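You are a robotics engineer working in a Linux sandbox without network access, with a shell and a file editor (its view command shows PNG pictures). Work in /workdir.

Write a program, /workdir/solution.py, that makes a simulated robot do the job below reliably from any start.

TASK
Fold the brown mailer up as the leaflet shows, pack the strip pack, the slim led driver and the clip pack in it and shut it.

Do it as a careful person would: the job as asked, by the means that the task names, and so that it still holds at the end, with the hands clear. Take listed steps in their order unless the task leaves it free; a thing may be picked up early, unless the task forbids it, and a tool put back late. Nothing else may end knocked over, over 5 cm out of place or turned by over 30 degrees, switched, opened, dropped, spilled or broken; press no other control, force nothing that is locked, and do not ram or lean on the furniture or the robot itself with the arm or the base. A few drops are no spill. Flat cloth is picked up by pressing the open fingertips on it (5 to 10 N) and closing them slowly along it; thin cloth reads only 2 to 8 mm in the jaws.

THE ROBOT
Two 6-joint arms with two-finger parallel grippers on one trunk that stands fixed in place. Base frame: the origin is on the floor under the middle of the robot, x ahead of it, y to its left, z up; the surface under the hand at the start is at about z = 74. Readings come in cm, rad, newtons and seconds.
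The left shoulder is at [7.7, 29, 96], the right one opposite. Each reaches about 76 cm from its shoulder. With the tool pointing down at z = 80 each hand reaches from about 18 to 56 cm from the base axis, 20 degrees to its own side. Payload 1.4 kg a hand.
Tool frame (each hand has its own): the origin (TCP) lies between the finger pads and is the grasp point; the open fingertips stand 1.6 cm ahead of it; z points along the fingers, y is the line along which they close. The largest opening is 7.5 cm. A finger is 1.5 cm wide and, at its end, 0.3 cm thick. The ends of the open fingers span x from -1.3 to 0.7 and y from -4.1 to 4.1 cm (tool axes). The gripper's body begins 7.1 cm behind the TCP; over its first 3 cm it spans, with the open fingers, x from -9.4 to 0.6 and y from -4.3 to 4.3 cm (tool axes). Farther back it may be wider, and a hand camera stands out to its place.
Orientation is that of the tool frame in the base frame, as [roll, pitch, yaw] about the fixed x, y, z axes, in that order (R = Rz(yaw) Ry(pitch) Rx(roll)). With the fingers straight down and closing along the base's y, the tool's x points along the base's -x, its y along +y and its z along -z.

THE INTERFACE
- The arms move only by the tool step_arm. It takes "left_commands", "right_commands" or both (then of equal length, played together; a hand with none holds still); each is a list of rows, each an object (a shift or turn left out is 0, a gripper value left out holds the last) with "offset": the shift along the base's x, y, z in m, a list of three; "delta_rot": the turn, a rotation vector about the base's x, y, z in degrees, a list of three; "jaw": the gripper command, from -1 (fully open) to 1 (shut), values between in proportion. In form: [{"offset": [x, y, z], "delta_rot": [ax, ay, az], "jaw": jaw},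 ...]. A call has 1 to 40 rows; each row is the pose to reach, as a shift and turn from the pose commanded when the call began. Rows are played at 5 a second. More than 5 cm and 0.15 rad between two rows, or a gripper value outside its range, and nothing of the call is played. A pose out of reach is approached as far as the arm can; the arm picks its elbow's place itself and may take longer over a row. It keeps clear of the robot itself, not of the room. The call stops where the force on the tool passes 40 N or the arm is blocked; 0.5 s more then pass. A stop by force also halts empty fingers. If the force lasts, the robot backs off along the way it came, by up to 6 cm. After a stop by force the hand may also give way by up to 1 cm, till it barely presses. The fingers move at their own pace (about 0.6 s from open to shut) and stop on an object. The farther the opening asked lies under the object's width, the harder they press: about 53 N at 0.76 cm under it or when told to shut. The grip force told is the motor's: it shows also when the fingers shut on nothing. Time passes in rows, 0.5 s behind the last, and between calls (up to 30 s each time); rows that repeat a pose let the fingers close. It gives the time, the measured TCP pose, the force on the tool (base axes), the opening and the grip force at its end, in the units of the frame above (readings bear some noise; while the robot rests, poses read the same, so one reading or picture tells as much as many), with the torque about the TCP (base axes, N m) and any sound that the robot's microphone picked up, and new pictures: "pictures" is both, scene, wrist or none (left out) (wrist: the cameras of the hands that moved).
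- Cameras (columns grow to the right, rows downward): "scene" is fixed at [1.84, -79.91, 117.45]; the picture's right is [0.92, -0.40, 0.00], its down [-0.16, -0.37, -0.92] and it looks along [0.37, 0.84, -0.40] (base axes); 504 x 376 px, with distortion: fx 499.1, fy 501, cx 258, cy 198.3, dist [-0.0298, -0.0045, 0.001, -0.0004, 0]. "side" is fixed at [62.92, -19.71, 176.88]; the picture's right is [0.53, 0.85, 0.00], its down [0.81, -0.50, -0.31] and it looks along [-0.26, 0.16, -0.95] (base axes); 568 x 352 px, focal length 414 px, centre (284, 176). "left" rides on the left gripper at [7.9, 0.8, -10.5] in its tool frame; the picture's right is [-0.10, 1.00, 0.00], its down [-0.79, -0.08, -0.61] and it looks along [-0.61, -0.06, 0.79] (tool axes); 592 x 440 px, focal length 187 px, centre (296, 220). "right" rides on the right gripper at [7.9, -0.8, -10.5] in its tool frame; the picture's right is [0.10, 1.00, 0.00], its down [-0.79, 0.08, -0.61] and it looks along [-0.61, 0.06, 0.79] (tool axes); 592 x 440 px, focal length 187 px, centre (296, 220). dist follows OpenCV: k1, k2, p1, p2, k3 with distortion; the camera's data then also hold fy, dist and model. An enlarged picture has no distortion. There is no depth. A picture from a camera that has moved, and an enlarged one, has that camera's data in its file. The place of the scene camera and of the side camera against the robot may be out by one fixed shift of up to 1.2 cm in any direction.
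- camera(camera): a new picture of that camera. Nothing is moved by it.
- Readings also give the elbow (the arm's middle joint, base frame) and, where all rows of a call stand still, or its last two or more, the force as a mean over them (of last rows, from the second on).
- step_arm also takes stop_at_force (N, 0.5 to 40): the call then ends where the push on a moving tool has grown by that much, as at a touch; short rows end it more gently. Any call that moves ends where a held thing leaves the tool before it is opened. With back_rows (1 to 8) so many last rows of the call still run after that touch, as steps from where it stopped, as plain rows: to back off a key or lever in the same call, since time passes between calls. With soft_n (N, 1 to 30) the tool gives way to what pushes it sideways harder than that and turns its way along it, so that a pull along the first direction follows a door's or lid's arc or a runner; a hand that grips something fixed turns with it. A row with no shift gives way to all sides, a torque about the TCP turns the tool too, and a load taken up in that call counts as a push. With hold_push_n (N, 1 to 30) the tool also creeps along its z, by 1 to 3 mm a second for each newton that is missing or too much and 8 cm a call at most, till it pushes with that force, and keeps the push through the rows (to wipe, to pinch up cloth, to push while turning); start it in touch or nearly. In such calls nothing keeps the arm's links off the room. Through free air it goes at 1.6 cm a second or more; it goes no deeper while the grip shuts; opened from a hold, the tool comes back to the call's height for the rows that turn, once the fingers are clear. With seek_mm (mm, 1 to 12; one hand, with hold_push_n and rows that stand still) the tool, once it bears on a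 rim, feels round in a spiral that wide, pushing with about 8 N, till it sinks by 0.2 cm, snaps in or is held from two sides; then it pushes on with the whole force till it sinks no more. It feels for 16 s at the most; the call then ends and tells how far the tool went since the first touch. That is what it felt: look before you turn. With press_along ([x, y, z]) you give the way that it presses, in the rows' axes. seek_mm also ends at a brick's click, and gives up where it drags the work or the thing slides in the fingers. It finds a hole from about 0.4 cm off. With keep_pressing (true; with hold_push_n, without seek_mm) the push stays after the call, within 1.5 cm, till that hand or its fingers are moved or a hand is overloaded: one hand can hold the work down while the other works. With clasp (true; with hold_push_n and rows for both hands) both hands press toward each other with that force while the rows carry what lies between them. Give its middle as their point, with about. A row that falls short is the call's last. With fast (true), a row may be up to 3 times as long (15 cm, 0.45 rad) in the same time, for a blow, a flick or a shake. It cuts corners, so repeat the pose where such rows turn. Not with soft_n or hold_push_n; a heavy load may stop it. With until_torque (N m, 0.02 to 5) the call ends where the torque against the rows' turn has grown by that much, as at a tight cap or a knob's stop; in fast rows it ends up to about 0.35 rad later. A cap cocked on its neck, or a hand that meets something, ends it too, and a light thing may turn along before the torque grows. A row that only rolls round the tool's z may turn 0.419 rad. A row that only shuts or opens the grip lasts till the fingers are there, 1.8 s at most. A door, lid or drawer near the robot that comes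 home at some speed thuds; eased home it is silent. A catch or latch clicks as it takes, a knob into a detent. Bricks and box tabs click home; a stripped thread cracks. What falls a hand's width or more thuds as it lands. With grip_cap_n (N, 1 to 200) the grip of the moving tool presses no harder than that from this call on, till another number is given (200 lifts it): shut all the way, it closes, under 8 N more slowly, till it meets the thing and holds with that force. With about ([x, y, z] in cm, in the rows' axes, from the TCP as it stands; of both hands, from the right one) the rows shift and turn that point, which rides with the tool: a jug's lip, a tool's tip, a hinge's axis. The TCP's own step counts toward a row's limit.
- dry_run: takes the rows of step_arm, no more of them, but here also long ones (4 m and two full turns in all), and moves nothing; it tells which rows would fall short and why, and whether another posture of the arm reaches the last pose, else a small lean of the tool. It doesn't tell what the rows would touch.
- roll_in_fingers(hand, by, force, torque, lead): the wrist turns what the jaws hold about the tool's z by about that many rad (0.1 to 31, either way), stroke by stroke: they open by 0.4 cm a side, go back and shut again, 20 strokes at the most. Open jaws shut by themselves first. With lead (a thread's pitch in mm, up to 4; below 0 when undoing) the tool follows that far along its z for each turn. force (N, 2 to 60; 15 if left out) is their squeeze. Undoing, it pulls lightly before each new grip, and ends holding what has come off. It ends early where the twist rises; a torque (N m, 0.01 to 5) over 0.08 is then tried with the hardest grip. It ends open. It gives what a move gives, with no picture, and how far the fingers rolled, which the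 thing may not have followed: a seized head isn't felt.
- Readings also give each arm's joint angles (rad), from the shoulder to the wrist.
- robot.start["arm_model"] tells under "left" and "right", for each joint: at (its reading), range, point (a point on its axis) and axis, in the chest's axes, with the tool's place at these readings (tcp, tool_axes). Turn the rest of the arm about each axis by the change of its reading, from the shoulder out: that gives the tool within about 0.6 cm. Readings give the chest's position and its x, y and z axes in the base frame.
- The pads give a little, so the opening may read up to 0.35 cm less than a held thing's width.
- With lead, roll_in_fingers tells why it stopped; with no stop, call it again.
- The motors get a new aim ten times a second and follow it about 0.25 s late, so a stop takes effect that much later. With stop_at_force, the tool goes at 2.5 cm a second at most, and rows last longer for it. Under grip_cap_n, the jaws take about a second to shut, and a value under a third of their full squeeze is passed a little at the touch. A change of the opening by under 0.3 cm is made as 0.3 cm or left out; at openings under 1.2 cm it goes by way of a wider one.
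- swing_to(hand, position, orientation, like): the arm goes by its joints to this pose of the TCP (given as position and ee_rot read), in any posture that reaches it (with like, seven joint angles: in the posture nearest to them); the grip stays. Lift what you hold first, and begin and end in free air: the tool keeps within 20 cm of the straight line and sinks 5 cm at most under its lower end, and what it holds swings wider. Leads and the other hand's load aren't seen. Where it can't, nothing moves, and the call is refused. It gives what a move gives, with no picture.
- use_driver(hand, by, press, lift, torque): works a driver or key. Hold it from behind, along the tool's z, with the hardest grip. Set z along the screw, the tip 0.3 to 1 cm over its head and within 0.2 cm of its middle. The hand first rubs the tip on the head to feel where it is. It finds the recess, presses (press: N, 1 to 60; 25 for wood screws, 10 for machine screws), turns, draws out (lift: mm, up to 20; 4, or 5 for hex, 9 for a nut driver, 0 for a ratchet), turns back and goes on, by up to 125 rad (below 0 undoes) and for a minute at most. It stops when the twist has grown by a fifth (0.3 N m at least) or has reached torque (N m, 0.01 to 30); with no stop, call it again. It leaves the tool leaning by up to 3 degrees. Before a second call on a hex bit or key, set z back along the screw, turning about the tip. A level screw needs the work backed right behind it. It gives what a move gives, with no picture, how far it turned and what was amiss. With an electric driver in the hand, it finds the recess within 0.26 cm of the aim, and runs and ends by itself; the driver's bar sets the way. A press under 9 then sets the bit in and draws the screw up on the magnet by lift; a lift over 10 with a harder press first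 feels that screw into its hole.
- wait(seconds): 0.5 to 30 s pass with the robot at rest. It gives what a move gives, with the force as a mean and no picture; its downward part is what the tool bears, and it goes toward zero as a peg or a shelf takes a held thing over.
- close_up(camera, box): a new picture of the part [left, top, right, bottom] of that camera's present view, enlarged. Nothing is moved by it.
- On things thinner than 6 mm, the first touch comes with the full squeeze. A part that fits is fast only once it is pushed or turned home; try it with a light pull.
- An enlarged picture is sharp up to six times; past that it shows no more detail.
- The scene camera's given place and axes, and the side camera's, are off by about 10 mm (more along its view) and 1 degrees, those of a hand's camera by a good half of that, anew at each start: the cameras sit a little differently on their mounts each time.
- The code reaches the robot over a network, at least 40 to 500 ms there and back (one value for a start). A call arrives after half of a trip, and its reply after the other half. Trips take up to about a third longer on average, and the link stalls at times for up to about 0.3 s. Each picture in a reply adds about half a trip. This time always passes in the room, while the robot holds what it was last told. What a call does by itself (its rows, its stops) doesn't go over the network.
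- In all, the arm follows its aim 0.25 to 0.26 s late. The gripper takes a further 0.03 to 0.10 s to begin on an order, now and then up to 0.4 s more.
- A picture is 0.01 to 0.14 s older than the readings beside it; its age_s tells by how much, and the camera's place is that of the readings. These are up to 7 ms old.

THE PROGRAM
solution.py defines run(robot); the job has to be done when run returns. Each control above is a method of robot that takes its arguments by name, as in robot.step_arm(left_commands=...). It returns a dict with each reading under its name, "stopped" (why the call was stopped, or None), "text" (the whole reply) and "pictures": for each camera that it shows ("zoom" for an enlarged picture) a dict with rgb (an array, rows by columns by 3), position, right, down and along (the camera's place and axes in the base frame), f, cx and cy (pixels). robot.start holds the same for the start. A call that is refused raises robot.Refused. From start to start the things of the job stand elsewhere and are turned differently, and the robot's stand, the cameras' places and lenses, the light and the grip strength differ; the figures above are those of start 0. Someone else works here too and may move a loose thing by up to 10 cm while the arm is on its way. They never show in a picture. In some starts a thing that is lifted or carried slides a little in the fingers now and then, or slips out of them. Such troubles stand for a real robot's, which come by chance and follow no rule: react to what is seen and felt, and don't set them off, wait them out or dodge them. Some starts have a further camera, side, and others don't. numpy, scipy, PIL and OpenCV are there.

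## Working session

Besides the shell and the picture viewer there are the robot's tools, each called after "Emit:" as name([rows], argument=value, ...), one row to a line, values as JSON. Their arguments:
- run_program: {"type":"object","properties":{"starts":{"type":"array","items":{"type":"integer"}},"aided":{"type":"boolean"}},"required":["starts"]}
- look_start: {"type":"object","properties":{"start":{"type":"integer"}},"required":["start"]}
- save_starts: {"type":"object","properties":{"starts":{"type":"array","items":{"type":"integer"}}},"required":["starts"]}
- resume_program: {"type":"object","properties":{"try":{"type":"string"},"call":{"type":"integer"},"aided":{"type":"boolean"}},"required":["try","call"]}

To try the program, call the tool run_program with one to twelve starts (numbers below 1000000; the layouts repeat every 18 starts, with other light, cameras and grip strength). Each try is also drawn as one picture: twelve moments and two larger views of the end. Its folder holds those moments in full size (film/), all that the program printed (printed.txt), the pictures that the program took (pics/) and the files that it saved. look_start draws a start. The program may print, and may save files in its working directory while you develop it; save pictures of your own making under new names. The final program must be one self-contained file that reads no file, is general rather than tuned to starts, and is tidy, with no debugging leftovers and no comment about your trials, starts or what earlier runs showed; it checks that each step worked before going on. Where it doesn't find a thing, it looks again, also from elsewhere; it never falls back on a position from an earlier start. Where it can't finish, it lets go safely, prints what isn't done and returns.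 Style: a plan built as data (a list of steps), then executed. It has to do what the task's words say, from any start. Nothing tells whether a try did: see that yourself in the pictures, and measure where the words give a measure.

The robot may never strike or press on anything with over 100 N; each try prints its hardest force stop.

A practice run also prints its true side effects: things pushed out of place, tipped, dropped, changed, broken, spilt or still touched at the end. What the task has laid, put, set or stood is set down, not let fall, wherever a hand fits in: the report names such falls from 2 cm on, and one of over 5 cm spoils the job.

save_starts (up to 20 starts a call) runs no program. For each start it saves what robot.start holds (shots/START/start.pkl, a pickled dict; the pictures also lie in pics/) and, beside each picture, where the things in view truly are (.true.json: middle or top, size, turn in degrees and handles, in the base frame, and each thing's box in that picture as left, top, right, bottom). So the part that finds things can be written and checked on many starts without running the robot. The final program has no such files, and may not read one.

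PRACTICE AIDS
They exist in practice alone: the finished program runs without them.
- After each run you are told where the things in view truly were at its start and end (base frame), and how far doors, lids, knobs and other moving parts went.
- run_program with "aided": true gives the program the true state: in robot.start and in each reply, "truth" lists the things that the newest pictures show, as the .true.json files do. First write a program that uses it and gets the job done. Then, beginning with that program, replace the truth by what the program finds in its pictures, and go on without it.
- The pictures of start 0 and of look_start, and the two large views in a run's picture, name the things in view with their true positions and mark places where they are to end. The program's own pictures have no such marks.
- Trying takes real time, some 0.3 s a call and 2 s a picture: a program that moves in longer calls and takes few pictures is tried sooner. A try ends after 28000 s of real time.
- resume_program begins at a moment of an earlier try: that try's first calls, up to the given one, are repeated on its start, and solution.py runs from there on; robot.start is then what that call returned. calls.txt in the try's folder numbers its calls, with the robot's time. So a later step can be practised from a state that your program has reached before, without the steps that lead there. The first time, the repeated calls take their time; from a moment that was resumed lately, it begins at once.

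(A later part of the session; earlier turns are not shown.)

```bash
cd /workdir && cat src/f_fold.py
```

```text
# ----------------------------------------------------------------------- folding the walls

MIDDLE, WORK = flat(38, 0, 0), flat(40, 0, 0)  # where the back wall is raised, and where the box is made


def require(condition, trouble):
    if not condition:
        raise Trouble(trouble)


def carried(job, hand, goal, frame, share=1.0):
    """Where a pose gets to when the mailer is moved that share of the way to a goal in the room."""
    return job.from_room(hand, blend(job.place, goal, share) @ mirrored(hand, frame))


def raising(job, hand):
    """The way of a hand that raises the back wall by its ear, and brings the mailer to the middle."""
    return [carried(job, hand, MIDDLE, low_grip(wall, 42), share) for wall, share in (
        (15, 0), (25, 0.15), (35, 0.4), (45, 0.65), (58, 0.9), (73, 1))]


def ear_margin(job, hand, skew, slant):
    """How well the hands reach all that it takes to get hold of a back ear in this way."""
    poses = [on_ear(0, 6.3), on_ear(28, 7.5), on_ear(22, 9, 45, skew, 3), on_ear(5, 6.8, 45, skew, 3),
             low_grip(0, 45, slant)]
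    return min(job.margin(hand, poses + raising(job, hand) * (slant == 22)), job.margin(OTHER[hand], [holder(0)]))


def first_grip(job):
    """The hand that reaches its back ear best, the skew with which it pries and the slant of its grip."""
    def merit(choice):
        hand, skew, slant = choice
        margin = ear_margin(job, *choice)
        begun = job.angles[hand + ' back ear'] > 10
        return (True, begun, slant, -abs(skew), margin) if margin > 0.11 else (False, False, 0, 0, margin)

    best = max(((hand, skew, slant) for hand in SIDE for skew in (0, 12, 24, 33) for slant in (22, 10, 0)), key=merit)
    require(merit(best)[-1] > 0.02, 'no hand reaches a back ear')
    return best


def pry_ear(job, hand, force):
    """Lifts a flat ear by pushing a fingertip against its cut edge and raising it. Tells whether it met the edge."""
    def on_edge(ear, push, reach=5.56):
        axes = ear_panel('back', 0, ear)[:3, :3]
        return job.pushing(hand, shifted(on_ear(ear, reach), felt), axes @ [0, -push, min(2, ear / 8)], tip)

    tip, felt = finger(1, 4), np.zeros(3)
    job.move(hand, [shifted(on_ear(0, 6.7), height * UP) for height in (3, 0.6)], 4, step=1, hold=1)
    job.bear_down(hand, on_ear(0, 6.7), 4)
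    felt[2] = apply(job.at(hand), tip)[2] - 0.08
    for _ in range(3):
        job.move(hand, [on_edge(0, 0, 6.7), on_edge(0, 0, 4.9), on_edge(0, force, 5.2)], step=0.4, hold=1)
        beyond = EAR_V + 5.56 - apply(job.at(hand), tip)[1]
        if beyond > -0.25:
            break
        felt[2] += 0.12  # the fingertip sticks on the table
    if beyond < 1.4:
        felt[1] = -beyond
        job.move(hand, [on_edge(ear, force) for ear in range(5, 51, 5)], step=0.4, hold=1)
    job.move(hand, [on_edge(35, 0), on_edge(28, 0, 7.5)], step=0.8)
    return beyond < 1.4


def scoop_ear(job, hand, skew, slant, low):
    """Slips the lower finger under a lifted ear at the angle low, and grips the ear."""
    def under(ear, reach, width=5.5):
        return on_ear(ear, reach, 45, skew, width)

    job.move(hand, under(15, 7.5), 5.5, step=1)
    job.skim(hand, [under(low, 6.8), under(1.2 * low, 4.8)])
    job.move(hand, [under(25, 4.6, 4.5), under(43, 4.4, 3), under(43, 2.4, 3)], [4.5, 3, 3], step=1)
    job.move(hand, low_grip(0, 45, slant), 1.2)
    if job.grip(hand, low_grip(0, 45, slant)):
        return True
    job.let_go(hand, 3)
    return False


def take_back_ear(job):
    """One hand holds the blank down, the other gets a back ear between its fingers. Gives that hand and its slant."""
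    def still_in_place(shift):
        before = job.place
        job.look({ear: ((2, 18, 34), 5)}, shift)
        return np.linalg.norm((job.place - before)[:3, 3]) < 2.5 and ear_margin(job, hand, skew, slant) > 0.02

    lows = cycle((5, 2.5, 0))
    for force in np.linspace(8, 11, 12):
        hand, skew, slant = first_grip(job)
        helper, ear, ready = OTHER[hand], hand + ' back ear', on_ear(22, 9, 45, skew, 3)
        job.move_both({hand: ready, helper: holder(10)}, {hand: 3, helper: 0}, step=4)
        if not still_in_place(2):
            continue
        job.move(helper, [holder(1.5), holder(0.7)], step=1.2, hold=1)
        lifted, taken = job.angles[ear] > 10, False
        with suppress(Trouble):
            job.bear_down(helper, holder(0), 17)
            if not lifted:
                met_edge = pry_ear(job, hand, force)
                job.move(hand, ready, 3)
                lifted = still_in_place(1) and (job.angles[ear] > 10 or not met_edge)
            taken = lifted and scoop_ear(job, hand, skew, slant, next(lows))
        job.move(helper, shifted(job.at(helper), 11 * UP))
        if taken:
            return hand, slant
        job.move(hand, shifted(job.at(hand), [0, 1, 2]), 3)
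    raise Trouble('the back ear could not be lifted')


def draw_blank_near(job, hand, slant):
    """Draws the blank to where the hand can take its ear with the slant that it needs."""
    goal = flat(min(37, job.place[0, 3]), 3 * SIDE[hand], 14 * SIDE[hand])
    job.move(hand, [carried(job, hand, goal, low_grip(4, 45, slant), share) for share in (0, 0.5, 1)], step=1.5)
    job.place = goal
    job.move(hand, low_grip(0, 33, slant), step=1)
    job.let_go(hand, 2.5)
    job.look({hand + ' back ear': (30, 8)}, shift=2)


def raise_back_wall(job):
    """One hand raises the wall by its ear, then both take the ears from above."""
    hand, slant = take_back_ear(job)
    for _ in range(2):
        if slant < 22:
            draw_blank_near(job, hand, slant)
            hand, slant = take_back_ear(job)
    require(slant == 22, 'the blank could not be drawn near')
    helper = OTHER[hand]
    job.travel({helper: MIDDLE @ mirrored(helper, tool([-2, 22, 16], lean(-50, 18), V))}, {helper: 3}, step=4)
    job.move(hand, raising(job, hand), step=1.3, hold=1)
    job.place = MIDDLE
    job.move(helper, backed(high_grip(70, 0), 8), step=4)
    for _ in range(3):
        job.look({'back': (71, 5), 'base': (0, 2), hand + ' back ear': (40, 5)}, shift=1.5)
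        wall = job.angles['back'] - job.angles['base']
        job.move(helper, [backed(high_grip(wall, 0), 4), high_grip(wall, 0)], 3, step=1.5)
        if job.grip(helper, high_grip(wall, 0)):
            break
        job.let_go(helper)
    require(job.width(helper) < 1, 'the raised back wall could not be taken over')
    job.move(hand, low_grip(wall, 35), 3, hold=3)
    job.move(hand, backed(low_grip(wall, 30), 7), step=2)
    job.move(helper, high_grip(92, 0), step=1, hold=1)
    round_ear = shifted(high_grip(90, 0), -2.1 * U)
    for width in (6, 7, 7):
        job.move(hand, backed(round_ear, 8), width, step=2)
        job.look({'back': (89, 4), 'base': (1, 2), hand + ' back ear': (32, 6)})
        job.move(hand, round_ear, step=2)
        job.move(hand, shifted(high_grip(90, 0), -0.6 * U), 3, step=0.6)
        if job.grip(hand, high_grip(90, 0)):
            return
        job.let_go(hand, 4)
    raise Trouble('the second back ear could not be taken')


def crease_back_wall(job):
    """Bends the wall far over, so that it will stand upright by itself."""
    def bend(stages, **options):
        job.move_both({hand: [job.pushing(hand, high_grip(wall, ear), force * panel('back', {'back': wall})[:3, 2], TCP)
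                              for wall, ear, force in stages] for hand in SIDE}, step=1, **options)

    goal = flat(46.5, 0, 0)
    job.move_both({hand: carried(job, hand, goal, high_grip(92, 0)) for hand in SIDE}, step=1.5, hold=1)
    job.place = goal
    job.look({'back': (90, 4), 'base': (1, 2), 'left back ear': (0, 4), 'right back ear': (0, 4)})
    bend([(110, -15, 4), (130, -40, 5), (150, -62, 7), (164, -80, 11)], hold=12)
    bend([(150, -62, 3), (130, -40, 2), (110, -15, 1), (92, 0, 0), (90, 12, 0)], hold=1)
    require(all(0.1 < job.width(hand) < 0.8 for hand in SIDE), 'a back ear slipped out')


def raise_front_wall(job):
    """The right hand tips the blank back, the left one takes the front wall from below."""
    goal = flat(44.5, -1.5, -8)
    job.move_both({hand: carried(job, hand, goal, high_grip(88, 4)) for hand in SIDE}, step=1.5, hold=1)
    job.place = goal
    job.let_go('left', 3, 4.5)
    job.move('right', [high_grip(75, 2), high_grip(63, 0)], step=1, hold=1)
    job.move('left', tool([-2, 20, 17], lean(-80, 30), -U), 5, step=4)
    for _ in range(3):
        job.move('left', shifted(scoop(56, -13, 8, 5), 3 * V), 5, step=4)
        job.look({'base': (10, 5), 'back': (74, 5), 'front': (job.angles['front'], 8), 'left back ear': (-4, 6)})
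        job.move('left', scoop(56, -13.8, 4, 5), step=1.2)
        job.skim('left', [scoop(55, -13.5, 1.1, 5), scoop(50, -10.2, 1, 5)])
        job.move('left', [scoop(50, -9.6, 2.5, 5), scoop(50, -9.6, 2.5, 2.5), scoop(50, -8.4, 2.9, 0.3)],
                 [5, 2.5, 0.9], step=0.4)
        if job.grip('left', scoop(50, -8.4, 2.9, 0.3)):
            break
        job.let_go('left', 5)
    require(job.width('left') < 0.8, 'the front wall could not be taken')
    job.move('right', high_grip(63, 0), 3, hold=2)
    job.move('right', [backed(high_grip(63, 0), 5), shifted(backed(high_grip(63, 0), 5), [-3, 3, 6])], step=2)
    job.move('left', [shifted(clamp(wall), UP) for wall in (60, 75, 94)], step=1.2, hold=1)
    require(0.1 < job.width('left') < 0.8, 'the front wall slipped out')
    job.move('left', shifted(clamp(94), -2 * UP), step=0.25, stop_at_force=7)
    job.move('right', LOOKOUT, 0, step=4)
    job.look({'base': (0, 1), 'front': (90, 4), 'back': (78, 8), 'right back ear': (-4, 6)}, shift=1.5)


def drag(job, hand):
    start = job.aim(hand)
    end = carried(job, hand, WORK, start)
    job.move(hand, [shifted(start, 0.4 * UP), shifted(end, 0.4 * UP), end], step=1.5, hold=1)
    job.place = WORK


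def centre_mailer(job):
    """The hand on the front wall brings the mailer to where both hands can work on it."""
    drag(job, 'left')
    job.look({'base': (0, 1), 'front': (90, 3), 'back': (job.angles['back'], 3)}, shift=1.5)
    upright = clamp()
    upright[2, 3] = job.at('left')[2, 3] - 0.2
    job.settle('left', upright)
    job.look({'base': (0, 1), 'front': (90, 2), 'back': (job.angles['back'], 2)})


def fold_ear(job, hand, wall):
    """Sweeps an ear far round, so that it springs back to square."""
    def sweep(ear):
        return ear_sweep(wall, job.angles[wall], ear)[0]

    def push(ear):
        frame, way = ear_sweep(wall, job.angles[wall], ear)
        return job.pushing(hand, frame, max(0, 0.8 + 0.024 * ear) * way)

    first = min(job.angles[f'{hand} {wall} ear'], 40)
    start = sweep(first - 18)
    job.move(hand, [shifted(start, [0, 7, 6]), shifted(start, [0, 3, 0.5])], 0, step=3)
    job.move(hand, [start] + [push(ear) for ear in (*np.arange(first, 100, 15), *np.linspace(110, 165, 5))],
             step=1.2, hold=2)
    job.move(hand, [sweep(ear) for ear in (140, 115, 90, 65)] + [shifted(sweep(65), [0, 3, 6])], step=2)


def fold_ears(job, hand):
    todo = ['back', 'front']
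    for _ in range(3):
        for wall in todo:
            fold_ear(job, hand, wall)
        job.move(hand, LOOKOUT, step=4)
        job.look({'back': (job.angles['back'], 8), 'front': (90, 2),
                  f'{hand} back ear': (88, 30), f'{hand} front ear': (88, 30)})
        todo = [wall for wall in ('back', 'front') if job.angles[f'{hand} {wall} ear'] < 70]
        if not todo:
            return
    raise Trouble(f'a {hand} ear did not fold')


def change_hands(job, hand):
    """A hand takes the front wall over from the other, and holds it upright."""
    grip = clamp(job.angles['front'])
    for _ in range(3):
        job.move(hand, backed(grip, 7), 4, step=3)
        job.move(hand, grip, step=1.5)
        if job.grip(hand, grip):
            break
        job.let_go(hand, 4)
    require(job.width(hand) < 0.8, 'the front wall could not be taken over')
    job.let_go(OTHER[hand])
    job.move(hand, clamp(), step=0.5)
    job.settle(hand, shifted(clamp(), -0.3 * UP))
    job.move(OTHER[hand], LOOKOUT, 0, step=4)
    job.look({'front': (90, 2), 'back': (job.angles['back'], 3)})


def hold_both_walls(job, hand):
    """Sets the back wall upright; then one grip on the overlapping ears holds both walls."""
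    aim = 87
    for _ in range(4):
        if job.angles['back'] > 85:
            break
        start = behind_lid(job.angles['back'] - 8)
        job.move(hand, [shifted(backed(start, 7), [-5, 2, 1]), backed(start, 5), start], 0, step=3)
        job.move(hand, [behind_lid(80), behind_lid(aim)], step=1.2, hold=1)
        job.move(hand, [behind_lid(83), behind_lid(81), backed(behind_lid(81), 7)], step=2)
        job.move(hand, LOOKOUT, step=4)
        job.look({'back': (87, 4), 'front': (90, 2)})
        aim += min(88 - job.angles['back'], 6)
    for _ in range(3):
        job.move(hand, [shifted(BOTH_EARS, [-3, 7, 9]), shifted(BOTH_EARS, 7 * UP)], 3.5, step=3)
        job.move(hand, BOTH_EARS, step=1.5, hold=1)
        if job.grip(hand, BOTH_EARS):
            job.let_go(OTHER[hand])
            return
        job.let_go(hand, 3.5)
    raise Trouble('the ears could not be gripped')


def rolling(job, hand, outer, fold, tilt, width, force):
    frame, way = roller(outer, fold, tilt, width)
    return job.pushing(hand, frame, force * way, (0.3, -width / 2, 1.6))


def push_side(job, hand, angles):
    job.move(hand, [rolling(job, hand, outer, 0, 50, 0, 1.2 + outer / 60) for outer in angles], 0, step=1.5, hold=1)


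def bend_side(job, hand):
    """The holding hand lifts the mailer a little, so that the fingers get under the flat side."""
    helper = OTHER[hand]
    held = job.aim(helper)
    job.move_both({helper: shifted(held, 2.8 * UP), hand: under_side(27, 6)}, {hand: 0}, step=3)
    job.skim(hand, [under_side(26, 1.2), under_side(22.3, 1.2)])
    job.move_both({helper: held, hand: roller(18, 0, 50, 0)[0]}, step=1)
    push_side(job, hand, (30, 45, 60, 70))
    job.move(hand, [roller(45, 0, 50, 0)[0], *ROUND_SIDE[::-1]], step=2.5)
    job.angles.update({hand + ' top': 3, hand + ' inner': 3})


def regain_hold(job, hand):
    """Takes hold anew after card has slipped out of the hand."""
    job.let_go(hand)
    job.move(hand, LOOKOUT, step=4)
    job.look({'front': (job.angles['front'], 5), 'back': (job.angles['back'], 3)}, shift=2)
    if job.angles[hand + ' outer'] > 80:
        hold_locked_side(job, hand)
    else:
        change_hands(job, OTHER[hand])
        hold_both_walls(job, hand)


def lift_side(job, hand):
    """Bends a side up, so that it stays off the table, and sees that the other hand still holds the walls."""
    for _ in range(5):
        job.move(hand, LOOKOUT, 0, step=4)
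        job.look({'back': (job.angles['back'], 2), 'front': ((88, 54), 1), hand + ' outer': ((0, 30), 5)})
        if job.angles['front'] < 60 or job.width(OTHER[hand]) < 0.1:
            regain_hold(job, OTHER[hand])
        elif job.angles[hand + ' outer'] < 15:
            bend_side(job, hand)
        else:
            return
    raise Trouble(f'the {hand} side could not be lifted')


def roll_side(job, hand):
    """Stands the outer wall up, and rolls the inner one over the ears and down."""
    job.move(hand, ROUND_SIDE, step=3)
    push_side(job, hand, (45, 60, 75, 90))
    stages = [(20, 50, 2, 3.5), (40, 50, 4.4, 4)]
    stages += [(fold, roller_span(fold)[0], roller_span(fold)[1] + 0.4, 3) for fold in (60, 75, 90)]
    job.move(hand, [rolling(job, hand, 90, *stage) for stage in stages], [stage[2] for stage in stages],
             step=1, hold=1)
    folds = (105, 120, 135)
    job.move(hand, [roller(90, fold, *roller_span(fold))[0] for fold in folds],
             [roller_span(fold)[1] for fold in folds], step=0.6, hold=2)
    job.move(hand, squeezer(15, 4.6, 1.6), 4.6, step=0.5)


def squeeze_side(job, hand):
    """Shuts the fingers low on both walls, so that the inner one's tabs ride over the floor."""
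    for height, tilt in ((1, 0), (0.6, 12), (0.8, 20), (0.4, 6)):
        job.move(hand, squeezer(8, 4.2, height), 4.2, step=0.5)
        job.move(hand, [squeezer(4, 3, height), squeezer(2, 2, height), squeezer(tilt, 0.9, height)], [3, 2, 0.9], step=0.3)
        if job.grip(hand, squeezer(0, 0.9, height), 0.6, 1.3):
            return
    raise Trouble(f'the {hand} inner wall did not roll down')


def seat_side(job, hand):
    """Draws the inner wall's tabs into their slots with a light grip, then presses them home from above."""
    for v in (9.15, 9, 9.3, 9.1, 8.9):
        on_top = tool([-0.5, v, 7.7], lean(0, 20), -U)
        job.move(hand, squeezer(0, 0.9, 1), 0, hold=3, grip_cap_n=12)
        job.move(hand, shifted(job.aim(hand), -0.7 * UP), step=0.3, hold=2)
        job.move(hand, job.aim(hand), 3, hold=2, grip_cap_n=200)
        job.move(hand, astride(9), step=3)
        job.move(hand, shifted(on_top, UP), 0, hold=2)
        job.look()
        job.move(hand, on_top, step=1)
        job.settle(hand, on_top)
        job.move(hand, shifted(job.aim(hand), -1.9 * UP), step=0.4, hold=2)
        bears = job.at(hand)[2, 3] - job.aim(hand)[2, 3] > 0.35
        job.move(hand, shifted(on_top, 1.5 * UP))
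        if bears and job.heard.count('click') >= 2:
            return
        job.move(hand, astride(9), 3, hold=1)
        job.move(hand, [astride(3), squeezer(0, 0.9, 1)], step=1.5)
        job.grip(hand, squeezer(0, 0.9, 1))
    raise Trouble(f'the {hand} tabs did not click home')


def lock_side(job, hand):
    job.heard = ''
    roll_side(job, hand)
    squeeze_side(job, hand)
    job.angles.update({'front': 88, hand + ' outer': 90, hand + ' top': 90, hand + ' inner': 90})
    seat_side(job, hand)


def grip_side(job, hand):
    job.move(hand, astride(9), 3, hold=1)
    job.move(hand, astride(3))
    return job.grip(hand, astride(3), 0.6, 1.3)


def hold_locked_side(job, hand):
    require(grip_side(job, hand), 'the locked side could not be gripped')
    job.let_go(OTHER[hand])


def centre_box(job, lookout=LOOKOUT):
    """Looks at the box from both sides, and draws it back to the middle if it has been shifted."""
    for _ in range(4):
        job.travel({hand: WORK @ mirrored(hand, lookout) for hand in SIDE}, step=4)
        job.look({'back': (90, 2), 'front': (90, 2)})
        if np.linalg.norm((job.place - WORK)[:3, 3]) < 2.2 and abs(yaw_of(job.place)) < 6:
            return
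        hand = max(SIDE, key=lambda hand: job.margin(hand, [astride(3), astride(9)]))
        if grip_side(job, hand):
            drag(job, hand)
        job.let_go(hand, 3, 8)
    raise Trouble('the box could not be brought to the middle')


def let_go_of_box(job, hand):
    job.let_go(hand, 3, 8)
    centre_box(job)
```

```bash
cd /workdir && cat src/g_pack.py src/h_shut.py src/i_plan.py
```

```text
# ---------------------------------------------------------------------------------- packing

SQUEEZE = 20
# For each thing: u and v where it is set down, its turn, the tilt about its length that keeps the
# hand clear of lid and walls, and the slant of the hand on it. v counts toward the driver's side.
BERTHS = {'strip pack': (1.7, 0, -90, 18, 15), 'slim led driver': (2.8, 3.1, -90, 22, 15),
          'clip pack': (2.6, -4.6, 0, 11, 42)}
SEARCH = ((36, 28), (36, -28), (56, 28), (56, -28), (24, 40), (24, -40), (50, 6), (26, 10), (26, -10),
          (46, 46), (46, -46), (50, -10))
BODY = np.array(list(product(np.linspace(-0.5, 0.5, 17), np.linspace(-0.5, 0.5, 7), (0.4, 1))))


def hand_for(place):
    return 'left' if place[1, 3] > -4 else 'right'


def overlook(x, y):
    """A pose from which the hand's camera sees that part of the table."""
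    tilt = np.interp(x, [24, 36, 60], [-12, 0, 28])
    return tool([np.clip(x + 3, 29, 43), np.clip(y, -44, 44), TABLE + 18], lean(0, tilt), -U)


def make_room(job, hand, y):
    if SIDE[hand] * (y - job.true(OTHER[hand])[1, 3]) < 32:
        job.travel({OTHER[hand]: overlook(36, -38 * SIDE[hand])}, step=4)


def survey(job, x, y):
    """Looks at a part of the table; from the side once the lid stands up."""
    hand = hand_for(flat(x, y, 0))
    if job.angles['back'] > 45:
        y = SIDE[hand] * max(abs(y), 26)
    make_room(job, hand, y)
    job.travel({hand: overlook(x, y)}, {hand: OPEN}, step=4, hold=1)
    return job.view(hand)


def loose_things(job, besides):
    return {name: place for name, place in job.things.items() if name != besides and name not in job.packed}


def over_another(job, name, points):
    """Whether another thing lies on the table under any of these points of a thing."""
    return any((np.abs(apply(inverse(place), points))[:, :2] < corners_of(other)[-1, :2] + 0.3).all(1).any()
               for other, place in loose_things(job, name).items() if place[2, 3] < TABLE + 1)


def locate(job, view, name):
    """Where a thing is seen to lie: on the table, or on another thing if it has slipped out over that."""
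    raised = find_thing(view, name, TABLE + 1.7)
    return raised if raised is not None and over_another(job, name, [raised[:3, 3]]) else find_thing(view, name)


def look_for_thing(job, name, near=None):
    """Looks where the thing should be, then over the whole table, and first wherever its colour shows."""
    spots, tried = ([near[:2, 3]] if near is not None else []) + list(SEARCH), []
    while spots and len(tried) < 24:
        tried.append(spots.pop(0))
        view = survey(job, *tried[-1])
        seen = {other: locate(job, view, other) for other in THINGS if other not in job.packed}
        job.things.update({other: place for other, place in seen.items() if place is not None})
        if seen[name] is not None:
            return
        for pixels in next(patches(view, name))[-2:]:
            glimpse = view.on_level(pixels, TABLE + 1).mean(0)[:2]
            if (np.abs(glimpse - [42, 0]) < [28, 55]).all() and np.linalg.norm(glimpse - tried, axis=1).min() > 5:
                spots.insert(0, glimpse)
    raise Trouble(f'the {name} was not found')


def find_things(job):
    job.first_hand = first_grip(job)[0]
    for name in THINGS:
        if name not in job.things:
            look_for_thing(job, name)


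def thing_grip(turn, slant, tilt=0, shift=0):
    """A grip from above in a thing's own frame; with no turn, the fingers close across its width."""
    along = cos(slant) * lean(90, tilt) + sin(slant) * U
    height = 0.3 + 0.7 * abs(sin(slant)) + 2 * abs(sin(tilt))
    return flat(0, 0, turn, 0) @ tool([shift, 0, height], along, -U)


def grip_span(name, turn):
    """The angle by which a grip is askew, the thing's width between the fingers, and their opening for it."""
    askew = abs((turn + 45) % 90 - 45)
    width = THINGS[name][0][int(abs(cos(turn)) > 0.7)]
    return askew, width, min(OPEN, width + 2.4 + askew / 20)


def packing_grips(name):
    return [(turn, BERTHS[name][-1], 0, 0) for turn in (0, 180)]


def all_grips(name):
    length = THINGS[name][0][0]
    turns, shifts = ((0, 180, 90, 270), (0, 1, -1)) if length < 6 else ((0, 180), (0, length / 4, -length / 4))
    turns = [turn + askew for turn in turns for askew in ((0, 15, -15, 30, -30) if turn % 180 == 0 else (0,))]
    return list(product(turns, (-15, 0, 15, 30, 42), (0, 8, -8, 16, -16), shifts))


def approach(frame):
    return [shifted(backed(frame, 8), [-0.15 * (frame[0, 3] - 35), 0, 5]), backed(frame, 8), frame]


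def obstacles(job, name):
    """Points on the mailer's edges and on the things other than this one."""
    frames = np.array([job.place @ panel(part, job.angles) for part in PANELS])[EDGE_PANEL]
    points = [np.einsum('nij,nj->ni', frames[:, :3, :3], EDGE_POINT) + frames[:, :3, 3]]
    return np.concatenate(points + [apply(place, BODY * THINGS[other][0])
                                    for other, place in loose_things(job, name).items()])


def rank_grips(job, hand, name, place, grips):
    """The grips (turn, slant, tilt, shift) that are in reach and free, those first that keep off the room best."""
    choices, points = [], obstacles(job, name)
    points = points[np.linalg.norm(points - place[:3, 3], axis=1) < 32]
    for grip in grips:
        way = approach(place @ thing_grip(*grip))
        overhang = max(0, apply(way[-1], HULL)[:, 0].max() - max(place[0, 3] + 2, 55))
        if overhang < 6 and job.arms[hand].margin(way[-1]) > 0.12:
            askew, _, opening = grip_span(name, grip[0])
            margin = min(job.arms[hand].margin(frame) for frame in way)
            gap = min(hand_gap(frame, opening, points) for frame in way)
            oddness = askew / 8 + abs(grip[1] - 15) / 30 + grip[2] ** 2 / 50 + abs(grip[3])
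            if margin > 0.12 and gap > 0.25:
                choices.append((overhang + oddness - 6 * min(margin, 0.35) - 6 * min(gap, 1), grip))
    return [grip for _, grip in sorted(choices)]


def hold_seen(job, hand, name, held):
    """The hand's pose in the held thing's frame as the camera sees it; None if the thing sits badly or is gone."""
    slide = find_slide(job.view(hand), name, job.true(hand), held) if job.width(hand) > 2 else None
    if slide is None or (np.abs(slide) > [0.6 + THINGS[name][0][0] / 8, 22]).any():
        return None
    return inverse(slid(held, *(slide - np.clip(slide, [-0.3, -6], [0.3, 6]))))


def last_look(job, hand, name, way):
    """Where a thing is seen from the nearest pose of the way to it; None if that isn't about where it was."""
    place, seen = job.things[name], None
    for frame in way:
        job.travel({hand: frame}, {hand: OPEN}, step=4, hold=1)
        found = find_thing(job.view(hand), name, place[2, 3])
        seen = seen if found is None else found @ flat(0, 0, 180 * (found[:2, 0] @ place[:2, 0] < 0), 0)
    if seen is None or np.linalg.norm((seen - place)[:3, 3]) > 2 or seen[:2, 0] @ place[:2, 0] < cos(12):
        return None
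    return seen


def pick(job, hand, name, grips):
    """Takes a thing after a last look at it. Gives the hand's pose in the thing's frame, or None."""
    place = job.things[name]
    make_room(job, hand, place[1, 3])
    grip = next((grip for grip in rank_grips(job, hand, name, place, grips)[:40]
                 if job.reaches(hand, approach(place @ thing_grip(*grip)))), None)
    require(grip, f'the {name} is out of reach')
    held, (askew, width, opening) = thing_grip(*grip), grip_span(name, grip[0])
    seen = last_look(job, hand, name, approach(place @ held)[:2])
    if seen is not None:
        job.things[name] = seen
        job.travel({hand: backed(seen @ held, 4)}, {hand: opening})
        job.travel({hand: seen @ held}, step=1.5, hold=1, stop_at_force=16)
        if job.true(hand)[2, 3] < (seen @ held)[2, 3] + 0.6:
            job.travel({hand: seen @ held}, {hand: 0}, hold=5, grip_cap_n=SQUEEZE)
            lag = (inverse(seen) @ job.true(hand) - held)[:3, 3]
            held = shifted(held, lag - (lag @ held[:3, 1]) * held[:3, 1])
            if -0.6 < job.width(hand) - width < 0.6 + askew / 20 and (
                    grip not in packing_grips(name) or hold_seen(job, hand, name, held) is not None):
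                return held
        release(job, hand)
    job.travel({hand: approach(place @ held)[1::-1]})
    look_for_thing(job, name, place)
    return None


def release(job, hand):
    job.travel({hand: job.arms[hand].true(job.aims[hand])}, {hand: job.width(hand) + 1}, hold=3, grip_cap_n=200)


def put_down(job, hand, name, place, held):
    """Sets a thing on the table, and sees where it has got to."""
    job.travel({hand: shifted(place @ held, 3 * UP)})
    if job.width(hand) > 2:
        job.travel({hand: place @ held}, step=1, hold=1, stop_at_force=16)
    release(job, hand)
    job.travel({hand: [backed(job.true(hand), 2), shifted(backed(place @ held, 2), 9 * UP)]})
    look_for_thing(job, name, place)


def in_the_way(job, name, place):
    """Whether a thing at this place lies where the mailer or the hands will pass."""
    corners = apply(place, corners_of(name, (0,)))
    around = np.concatenate([corners + 3 * heading(azimuth) for azimuth in range(0, 360, 45)])
    swept = any((panel_at(apply(inverse(blend(job.place, MIDDLE, share)), around)) >= 0).any()
                for share in np.linspace(0, 1, 6))
    by_ear = np.abs(apply(inverse(job.place), corners)[:, :2] - [13, 20 * SIDE[job.first_hand]]) < 11
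    by_box = np.abs(corners[:, :2] - [42, 0]) < [22, 32]
    return swept or by_ear.all(1).any() or by_box.all(1).any()


def is_ready(job, hand, name, place):
    """Whether a thing at this place is off the mailer's way, and can be taken from there for packing."""
    return not in_the_way(job, name, place) and not over_another(job, name, apply(place, BODY * THINGS[name][0])) and any(
        (SIDE[hand] * apply(place @ thing_grip(*grip), HULL)[:, 1]).min() > 17
        for grip in rank_grips(job, hand, name, place, packing_grips(name)))


def find_parking(job, hand, name):
    """Free places for a thing, the best first, that will still do if it comes to lie a little off."""
    length, width, _ = THINGS[name][0]
    area = [(x, y, 0) for x in np.linspace(-length / 2 - 2, length / 2 + 2, 25)
            for y in np.linspace(-width / 2 - 2.5, width / 2 + 2.5, 15)]
    spots = [flat(x, y * SIDE[hand], yaw) for x in range(30, 53, 2) for y in range(35, 54, 2) for yaw in (0, -20, 20)]
    spots.sort(key=lambda spot: np.hypot(spot[0, 3] - 40, 0.6 * (abs(spot[1, 3]) - 35)) + abs(yaw_of(spot)) / 4)
    points, body = np.array([apply(spot, area) for spot in spots]), apply(job.things[name], corners_of(name))
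    bare = np.any([bare_table(survey(job, x, 42 * SIDE[hand]), points, body) for x in (44, 31)], 0).mean(1) > 0.99
    slips = [flat(x, -0.7 * SIDE[hand], yaw, 0) for x in (-0.7, 0.7) for yaw in (-5, 5)]
    spots = list(islice((spot for spot in compress(spots, bare)
                         if all(is_ready(job, hand, name, spot @ slip) for slip in slips)), 12))
    require(spots, f'there is no room to set the {name} aside')
    return spots


def set_aside(job, name):
    for _ in range(7):
        hand = hand_for(job.things[name])
        if is_ready(job, hand, name, job.things[name]):
            return
        spots = find_parking(job, hand, name)
        held = pick(job, hand, name, all_grips(name))
        if held is not None:
            spot = max((spot @ flat(0, 0, turn, 0) for spot in spots for turn in (0, 180)),
                       key=lambda place: min(0.2, job.arms[hand].margin(backed(place @ held, 3))))
            job.travel({hand: shifted(job.true(hand), 3 * UP)})
            put_down(job, hand, name, spot, held)
    raise Trouble(f'the {name} could not be set aside')


def berth(job, hand, name, held):
    """The poses of a hand that holds a thing over the box, and where it sets it down."""
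    u, v, turn, tilt, _ = BERTHS[name]
    side = SIDE[hand_for(job.things['slim led driver'])]
    middle = np.array([u, side * v, CARD + 0.05 + THINGS[name][0][1] / 2 * sin(tilt)])
    level = shifted(flat(0, 0, turn * SIDE[hand] + 180 * (held[0, 0] > 0), 0), middle)
    down = mirrored(hand, hinge(middle, heading(turn) * [-side, 1, 1], tilt) @ level @ held)
    return shifted(down, [-2.5, 0, 8]), down


def put_in(job, hand, name, held):
    """Carries a thing low over the table and into the box; puts it back if it has slid in the fingers."""
    over = berth(job, hand, name, held)[0]
    way = [shifted(job.at(hand), 3 * UP), pose([over[0, 3], 21, 5.5], over[:3, :3]),
           pose([over[0, 3], 19, over[2, 3]], over[:3, :3]), over]
    job.move(hand, way)
    seen = hold_seen(job, hand, name, held)
    if seen is not None:
        over, down = berth(job, hand, name, seen)
        job.move(hand, [over, shifted(down, [-0.3, 0, 3]), down], step=1.2, hold=1, stop_at_force=16)
    if job.width(hand) < 2 or job.at(hand)[2, 3] < over[2, 3] - 4.2:
        release(job, hand)
        job.move(hand, [shifted(job.at(hand), [-0.3, 0, 3]), over])
        return True
    job.move(hand, way[:0:-1])
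    put_down(job, hand, name, job.things[name], held)
    return False


def look_into_box(job, hand, name):
    """Whether a thing's colour shows in the box."""
    job.move(hand, PEEK, 6, hold=1)
    view = job.view(hand)
    box = inverse(Fit([view], job.place, job.angles, {}, 1).place)
    return any(len(pixels) > 25 and (np.abs(apply(box, view.on_level(pixels, TABLE + 2)).mean(0)[:2]) < [6, 9.5]).all()
               for pixels in next(patches(view, name)))


def slide_to_front(job, hand):
    """The lid keeps a hand that holds a thing from the front of the box; shut fingers get there.

    They push the thing at its middle, then square it up at each end.
    """
    job.move(hand, nudger(1.5, 6), 0, hold=1)
    job.move(hand, [nudger(4.4, 3), nudger(4.4, 1), nudger(2.3, 1), nudger(1, 1.1), nudger(0.2, 1)], step=0.8, hold=1)
    for v in (-3.4, 3.4):
        job.move(hand, [nudger(1.3, 1.1), nudger(1.3, 1.1, v), nudger(-1.3, 1.1, v)], step=0.8, hold=2)
        job.move(hand, nudger(1.3, 1.1, v))
    job.move(hand, [nudger(1, 1.2), nudger(0, 9)])


def pack(job, name):
    for _ in range(6):
        set_aside(job, name)
        centre_box(job, ASIDE)
        hand = hand_for(job.things[name])
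        held = pick(job, hand, name, packing_grips(name))
        if held is not None and put_in(job, hand, name, held):
            inside = look_into_box(job, hand, name)
            if inside and name == 'strip pack':
                slide_to_front(job, hand)
            job.move(hand, ASIDE, step=4)
            if inside:
                job.packed.add(name)
                return
            look_for_thing(job, name, job.things[name])
    raise Trouble(f'the {name} could not be packed')


def make_way_for_wings(job):
    """A finger slips down inside each side wall, and opens so as to push the things off it."""
    def move(height, width, **options):
        job.move_both(dict.fromkeys(SIDE, astride(height, 1.6, 37)), dict.fromkeys(SIDE, width), hold=1, **options)

    centre_box(job)
    move(10, 3, step=4)
    move(4.5, 3)
    move(3.8, 1.1)
    move(1.3, 1.1, step=1, stop_at_force=16)
    height = np.mean([apply(job.aim(hand), FINGER_END)[2] for hand in SIDE])
    for width in (2.4, 3.7, 5):
        move(height, width)
    move(4, 3.5)
    move(10, 3.5)


# -------------------------------------------------------------------------- shutting the lid

def hold_lid(job, hand):
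    for _ in range(3):
        centre_box(job)
        grip = lid_grip(job.angles['back'])
        job.move(hand, [shifted(backed(grip, 10), [-8, 3, 2]), backed(grip, 10)], 5, step=3)
        job.move(hand, grip, step=1.5)
        if job.grip(hand, grip):
            return
        job.let_go(hand, 5, 10)
    raise Trouble('the lid could not be gripped')


def fold_tuck(job, hand):
    def sweep(tuck):
        return tuck_sweep(job.angles['back'], tuck)[0]

    def push(tuck, force):
        frame, way = tuck_sweep(job.angles['back'], tuck)
        return job.pushing(hand, frame, force * way)

    for _ in range(3):
        start = sweep(-20)
        job.move(hand, [shifted(start, [-2, 12, 3]), shifted(start, [0, 6, 3]), start], 0, step=3)
        job.move(hand, [push(0, 5), push(15, 10), push(25, 13)], step=0.7, hold=2)
        job.move(hand, [push(45, 11), push(65, 9), push(85, 7), push(100, 5), push(112, 4)], step=0.8, hold=1)
        job.move(hand, [sweep(100), sweep(75), sweep(45), shifted(sweep(40), [-2, 9, 5])], step=1.5)
        job.move(hand, LOOKOUT, step=4)
        job.look({'back': (job.angles['back'], 2), 'tuck': (55, 25)})
        if job.angles['tuck'] > 40:
            return
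    raise Trouble('the tuck flap did not fold')


def fold_wing(job, hand):
    """Rolls a wing right over onto the lid, and ends with both squeezed together."""
    def push(wing, gap):
        frame, width, way = wing_roller(job.angles['back'], wing, gap)
        force = 0.7 * crease_force(wing, 10.5, 4.5) * way
        return job.pushing(hand, frame, force * [wing <= 90, 1, 1]), width

    start = wing_roller(job.angles['back'], -18, 0.5)[0]
    job.move(hand, [shifted(start, [-2, 7, 5]), shifted(start, [0, 4, 2]), start], 0, step=3)
    for stages in ([(0, 0.6), (20, 0.6), (45, 0.6), (60, 0.6), (75, 0.6), (90, 0.6)],
                   [(105, 0.4), (120, 0.2), (135, 0.1), (150, 0), (168, 0)]):
        job.move(hand, *zip(*(push(*stage) for stage in stages)), step=0.8, hold=1)
    require(job.grip(hand, wing_roller(job.angles['back'], 170, 0)[0], 0.35, 1.3), f'the {hand} wing did not fold')


def leave_wing(job, hand):
    way, widths, _ = zip(*(wing_roller(job.angles['back'], wing, gap) for wing, gap in (
        (165, 0.2), (150, 0.2), (125, 0.4), (100, 0.6), (70, 0.8))))
    job.move(hand, [*way, shifted(way[-1], [0, 5, 3])], [*widths, widths[-1]], step=1.5)
    job.angles[hand + ' wing'] = 97


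def fold_wings(job, hand):
    """The hand begins while the other holds the lid; then its own grip holds the lid in turn."""
    fold_wing(job, hand)
    job.let_go(OTHER[hand], 4, 9)
    fold_wing(job, OTHER[hand])
    leave_wing(job, hand)
    leave_wing(job, OTHER[hand])
    job.move_both(dict.fromkeys(SIDE, LOOKOUT), step=4)
    job.look({'back': (90, 2), 'lid': (0, 3), 'tuck': (job.angles['tuck'], 5),
              'left wing': (97, 10), 'right wing': (97, 10)})


def shut_lid(job, hand):
    """The fingers cup lid and tuck flap and lead the flap in, while the other hand backs the box."""
    helper = OTHER[hand]
    job.move(helper, [shifted(backed(backstop(1.5), 9), [-6, 3, 8]), shifted(backed(backstop(1.5), 9), 2 * UP),
                      backstop(1.5), backstop(0.1)], 0)
    start, width = lid_cup(0, 40, 0, 2)
    job.move(hand, [shifted(start, [-3, 8, 1]), shifted(start, [-1, 3, 1]), start], width, step=3)
    job.move(hand, *zip(*(lid_cup(*stage) for stage in (
        (2, 58, 0, 2), (15, 64, 0, 1.6), (28, 76, 0, 1.2), (40, 88, 2, 0.5)))), step=0.8, hold=1)
    lag = {hand: np.zeros(3), helper: np.zeros(3)}
    for stage in ((44, 99, 9, 0.2), (47, 108, 17, 0.4), (50, 115, 21, 0.6), (53, 115, 23, 0.6), (60, 115, 27, 0.6),
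                  (66, 114, 30, 0.4)):
        cup, width = lid_cup(*stage[:3], 0)
        goals = {hand: shifted(cup, stage[3] * lean(0, stage[0])), helper: backstop(0)}
        job.move_both({name: shifted(goals[name], lag[name]) for name in SIDE}, {hand: width}, step=0.6, hold=1)
        for name in SIDE:
            lag[name] += 0.8 * (apply(goals[name], FINGER_END) - apply(job.at(name), FINGER_END))
            lag[name] = np.clip(lag[name], -1.2, 1.2)
    stages = ((70, 22, 5), (76, 8, 6.2), (83, 0, 7.4), (90, 0, 7.4), (96, 0, 7.4))
    job.move(hand, [shifted(lid_press(*stage), [-0.3, 0, -0.2]) for stage in stages],
             [stage[2] for stage in stages], step=0.5, hold=15)
    job.move(hand, shifted(lid_press(90, 0, 7.4), 6 * UP), step=1)
    job.move(helper, [backstop(1.5), shifted(backed(backstop(1.5), 9), 4 * UP)])
    job.move_both(dict.fromkeys(SIDE, LOOKOUT), step=4)
    job.angles['tuck'] = 90
    job.look({'lid': ((91, 80, 68, 55, 40, 20, 0), 4)})
    require(job.angles['lid'] > 87, 'the lid did not stay shut')


# --------------------------------------------------------------------------------- the plan

def withdraw(job):
    job.move_both(dict.fromkeys(SIDE, shifted(LOOKOUT, [0, 5, 3])), dict.fromkeys(SIDE, OPEN), step=4)


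PLAN = [
    ('find the blank', calibrate),
    ('find the things', find_things),
    *[(f'set the {name} aside', set_aside, name) for name in THINGS],
    ('raise the back wall', raise_back_wall),
    ('crease the back wall', crease_back_wall),
    ('raise the front wall', raise_front_wall),
    ('centre the mailer', centre_mailer),
    ('fold the right ears', fold_ears, 'right'),
    ('change hands', change_hands, 'right'),
    ('fold the left ears', fold_ears, 'left'),
    ('hold both walls', hold_both_walls, 'left'),
    ('lift the right side', lift_side, 'right'),
    ('lock the right side', lock_side, 'right'),
    ('hold the right side', hold_locked_side, 'right'),
    ('lift the left side', lift_side, 'left'),
    ('lock the left side', lock_side, 'left'),
    ('let go of the box', let_go_of_box, 'right'),
    *[(f'pack the {name}', pack, name) for name in BERTHS],
    ('make way for the wings', make_way_for_wings),
    ('hold the lid', hold_lid, 'left'),
    ('fold the tuck flap', fold_tuck, 'right'),
    ('fold the wings', fold_wings, 'right'),
    ('shut the lid', shut_lid, 'right'),
    ('withdraw', withdraw),
]


def let_go_safely(job, hand):
    """Lowers a thing that the hand carries till it touches, then opens the hand and draws it back."""
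    if job.width(hand) > 2 and job.reading[hand + '_grasp_force'] > 5:
        here = job.true(hand)
        job.travel({hand: shifted(here, (TABLE + 2 - here[2, 3]) * UP)}, stop_at_force=12)
    job.travel({hand: job.true(hand)}, {hand: min(OPEN, job.width(hand) + 2.5)}, hold=3, grip_cap_n=200)
    job.travel({hand: backed(job.true(hand), 8)}, stop_at_force=20)


def run(robot):
    job = Job(robot)
    for number, (_, step, *arguments) in enumerate(PLAN):
        try:
            step(job, *arguments)
        except (Trouble, robot.Refused) as trouble:
            print(f'Stopped, because {trouble}. Not done:', ', '.join(title for title, *_ in PLAN[number:]))
            for hand in SIDE:
                with suppress(Trouble, robot.Refused):
                    let_go_safely(job, hand)
            return
```

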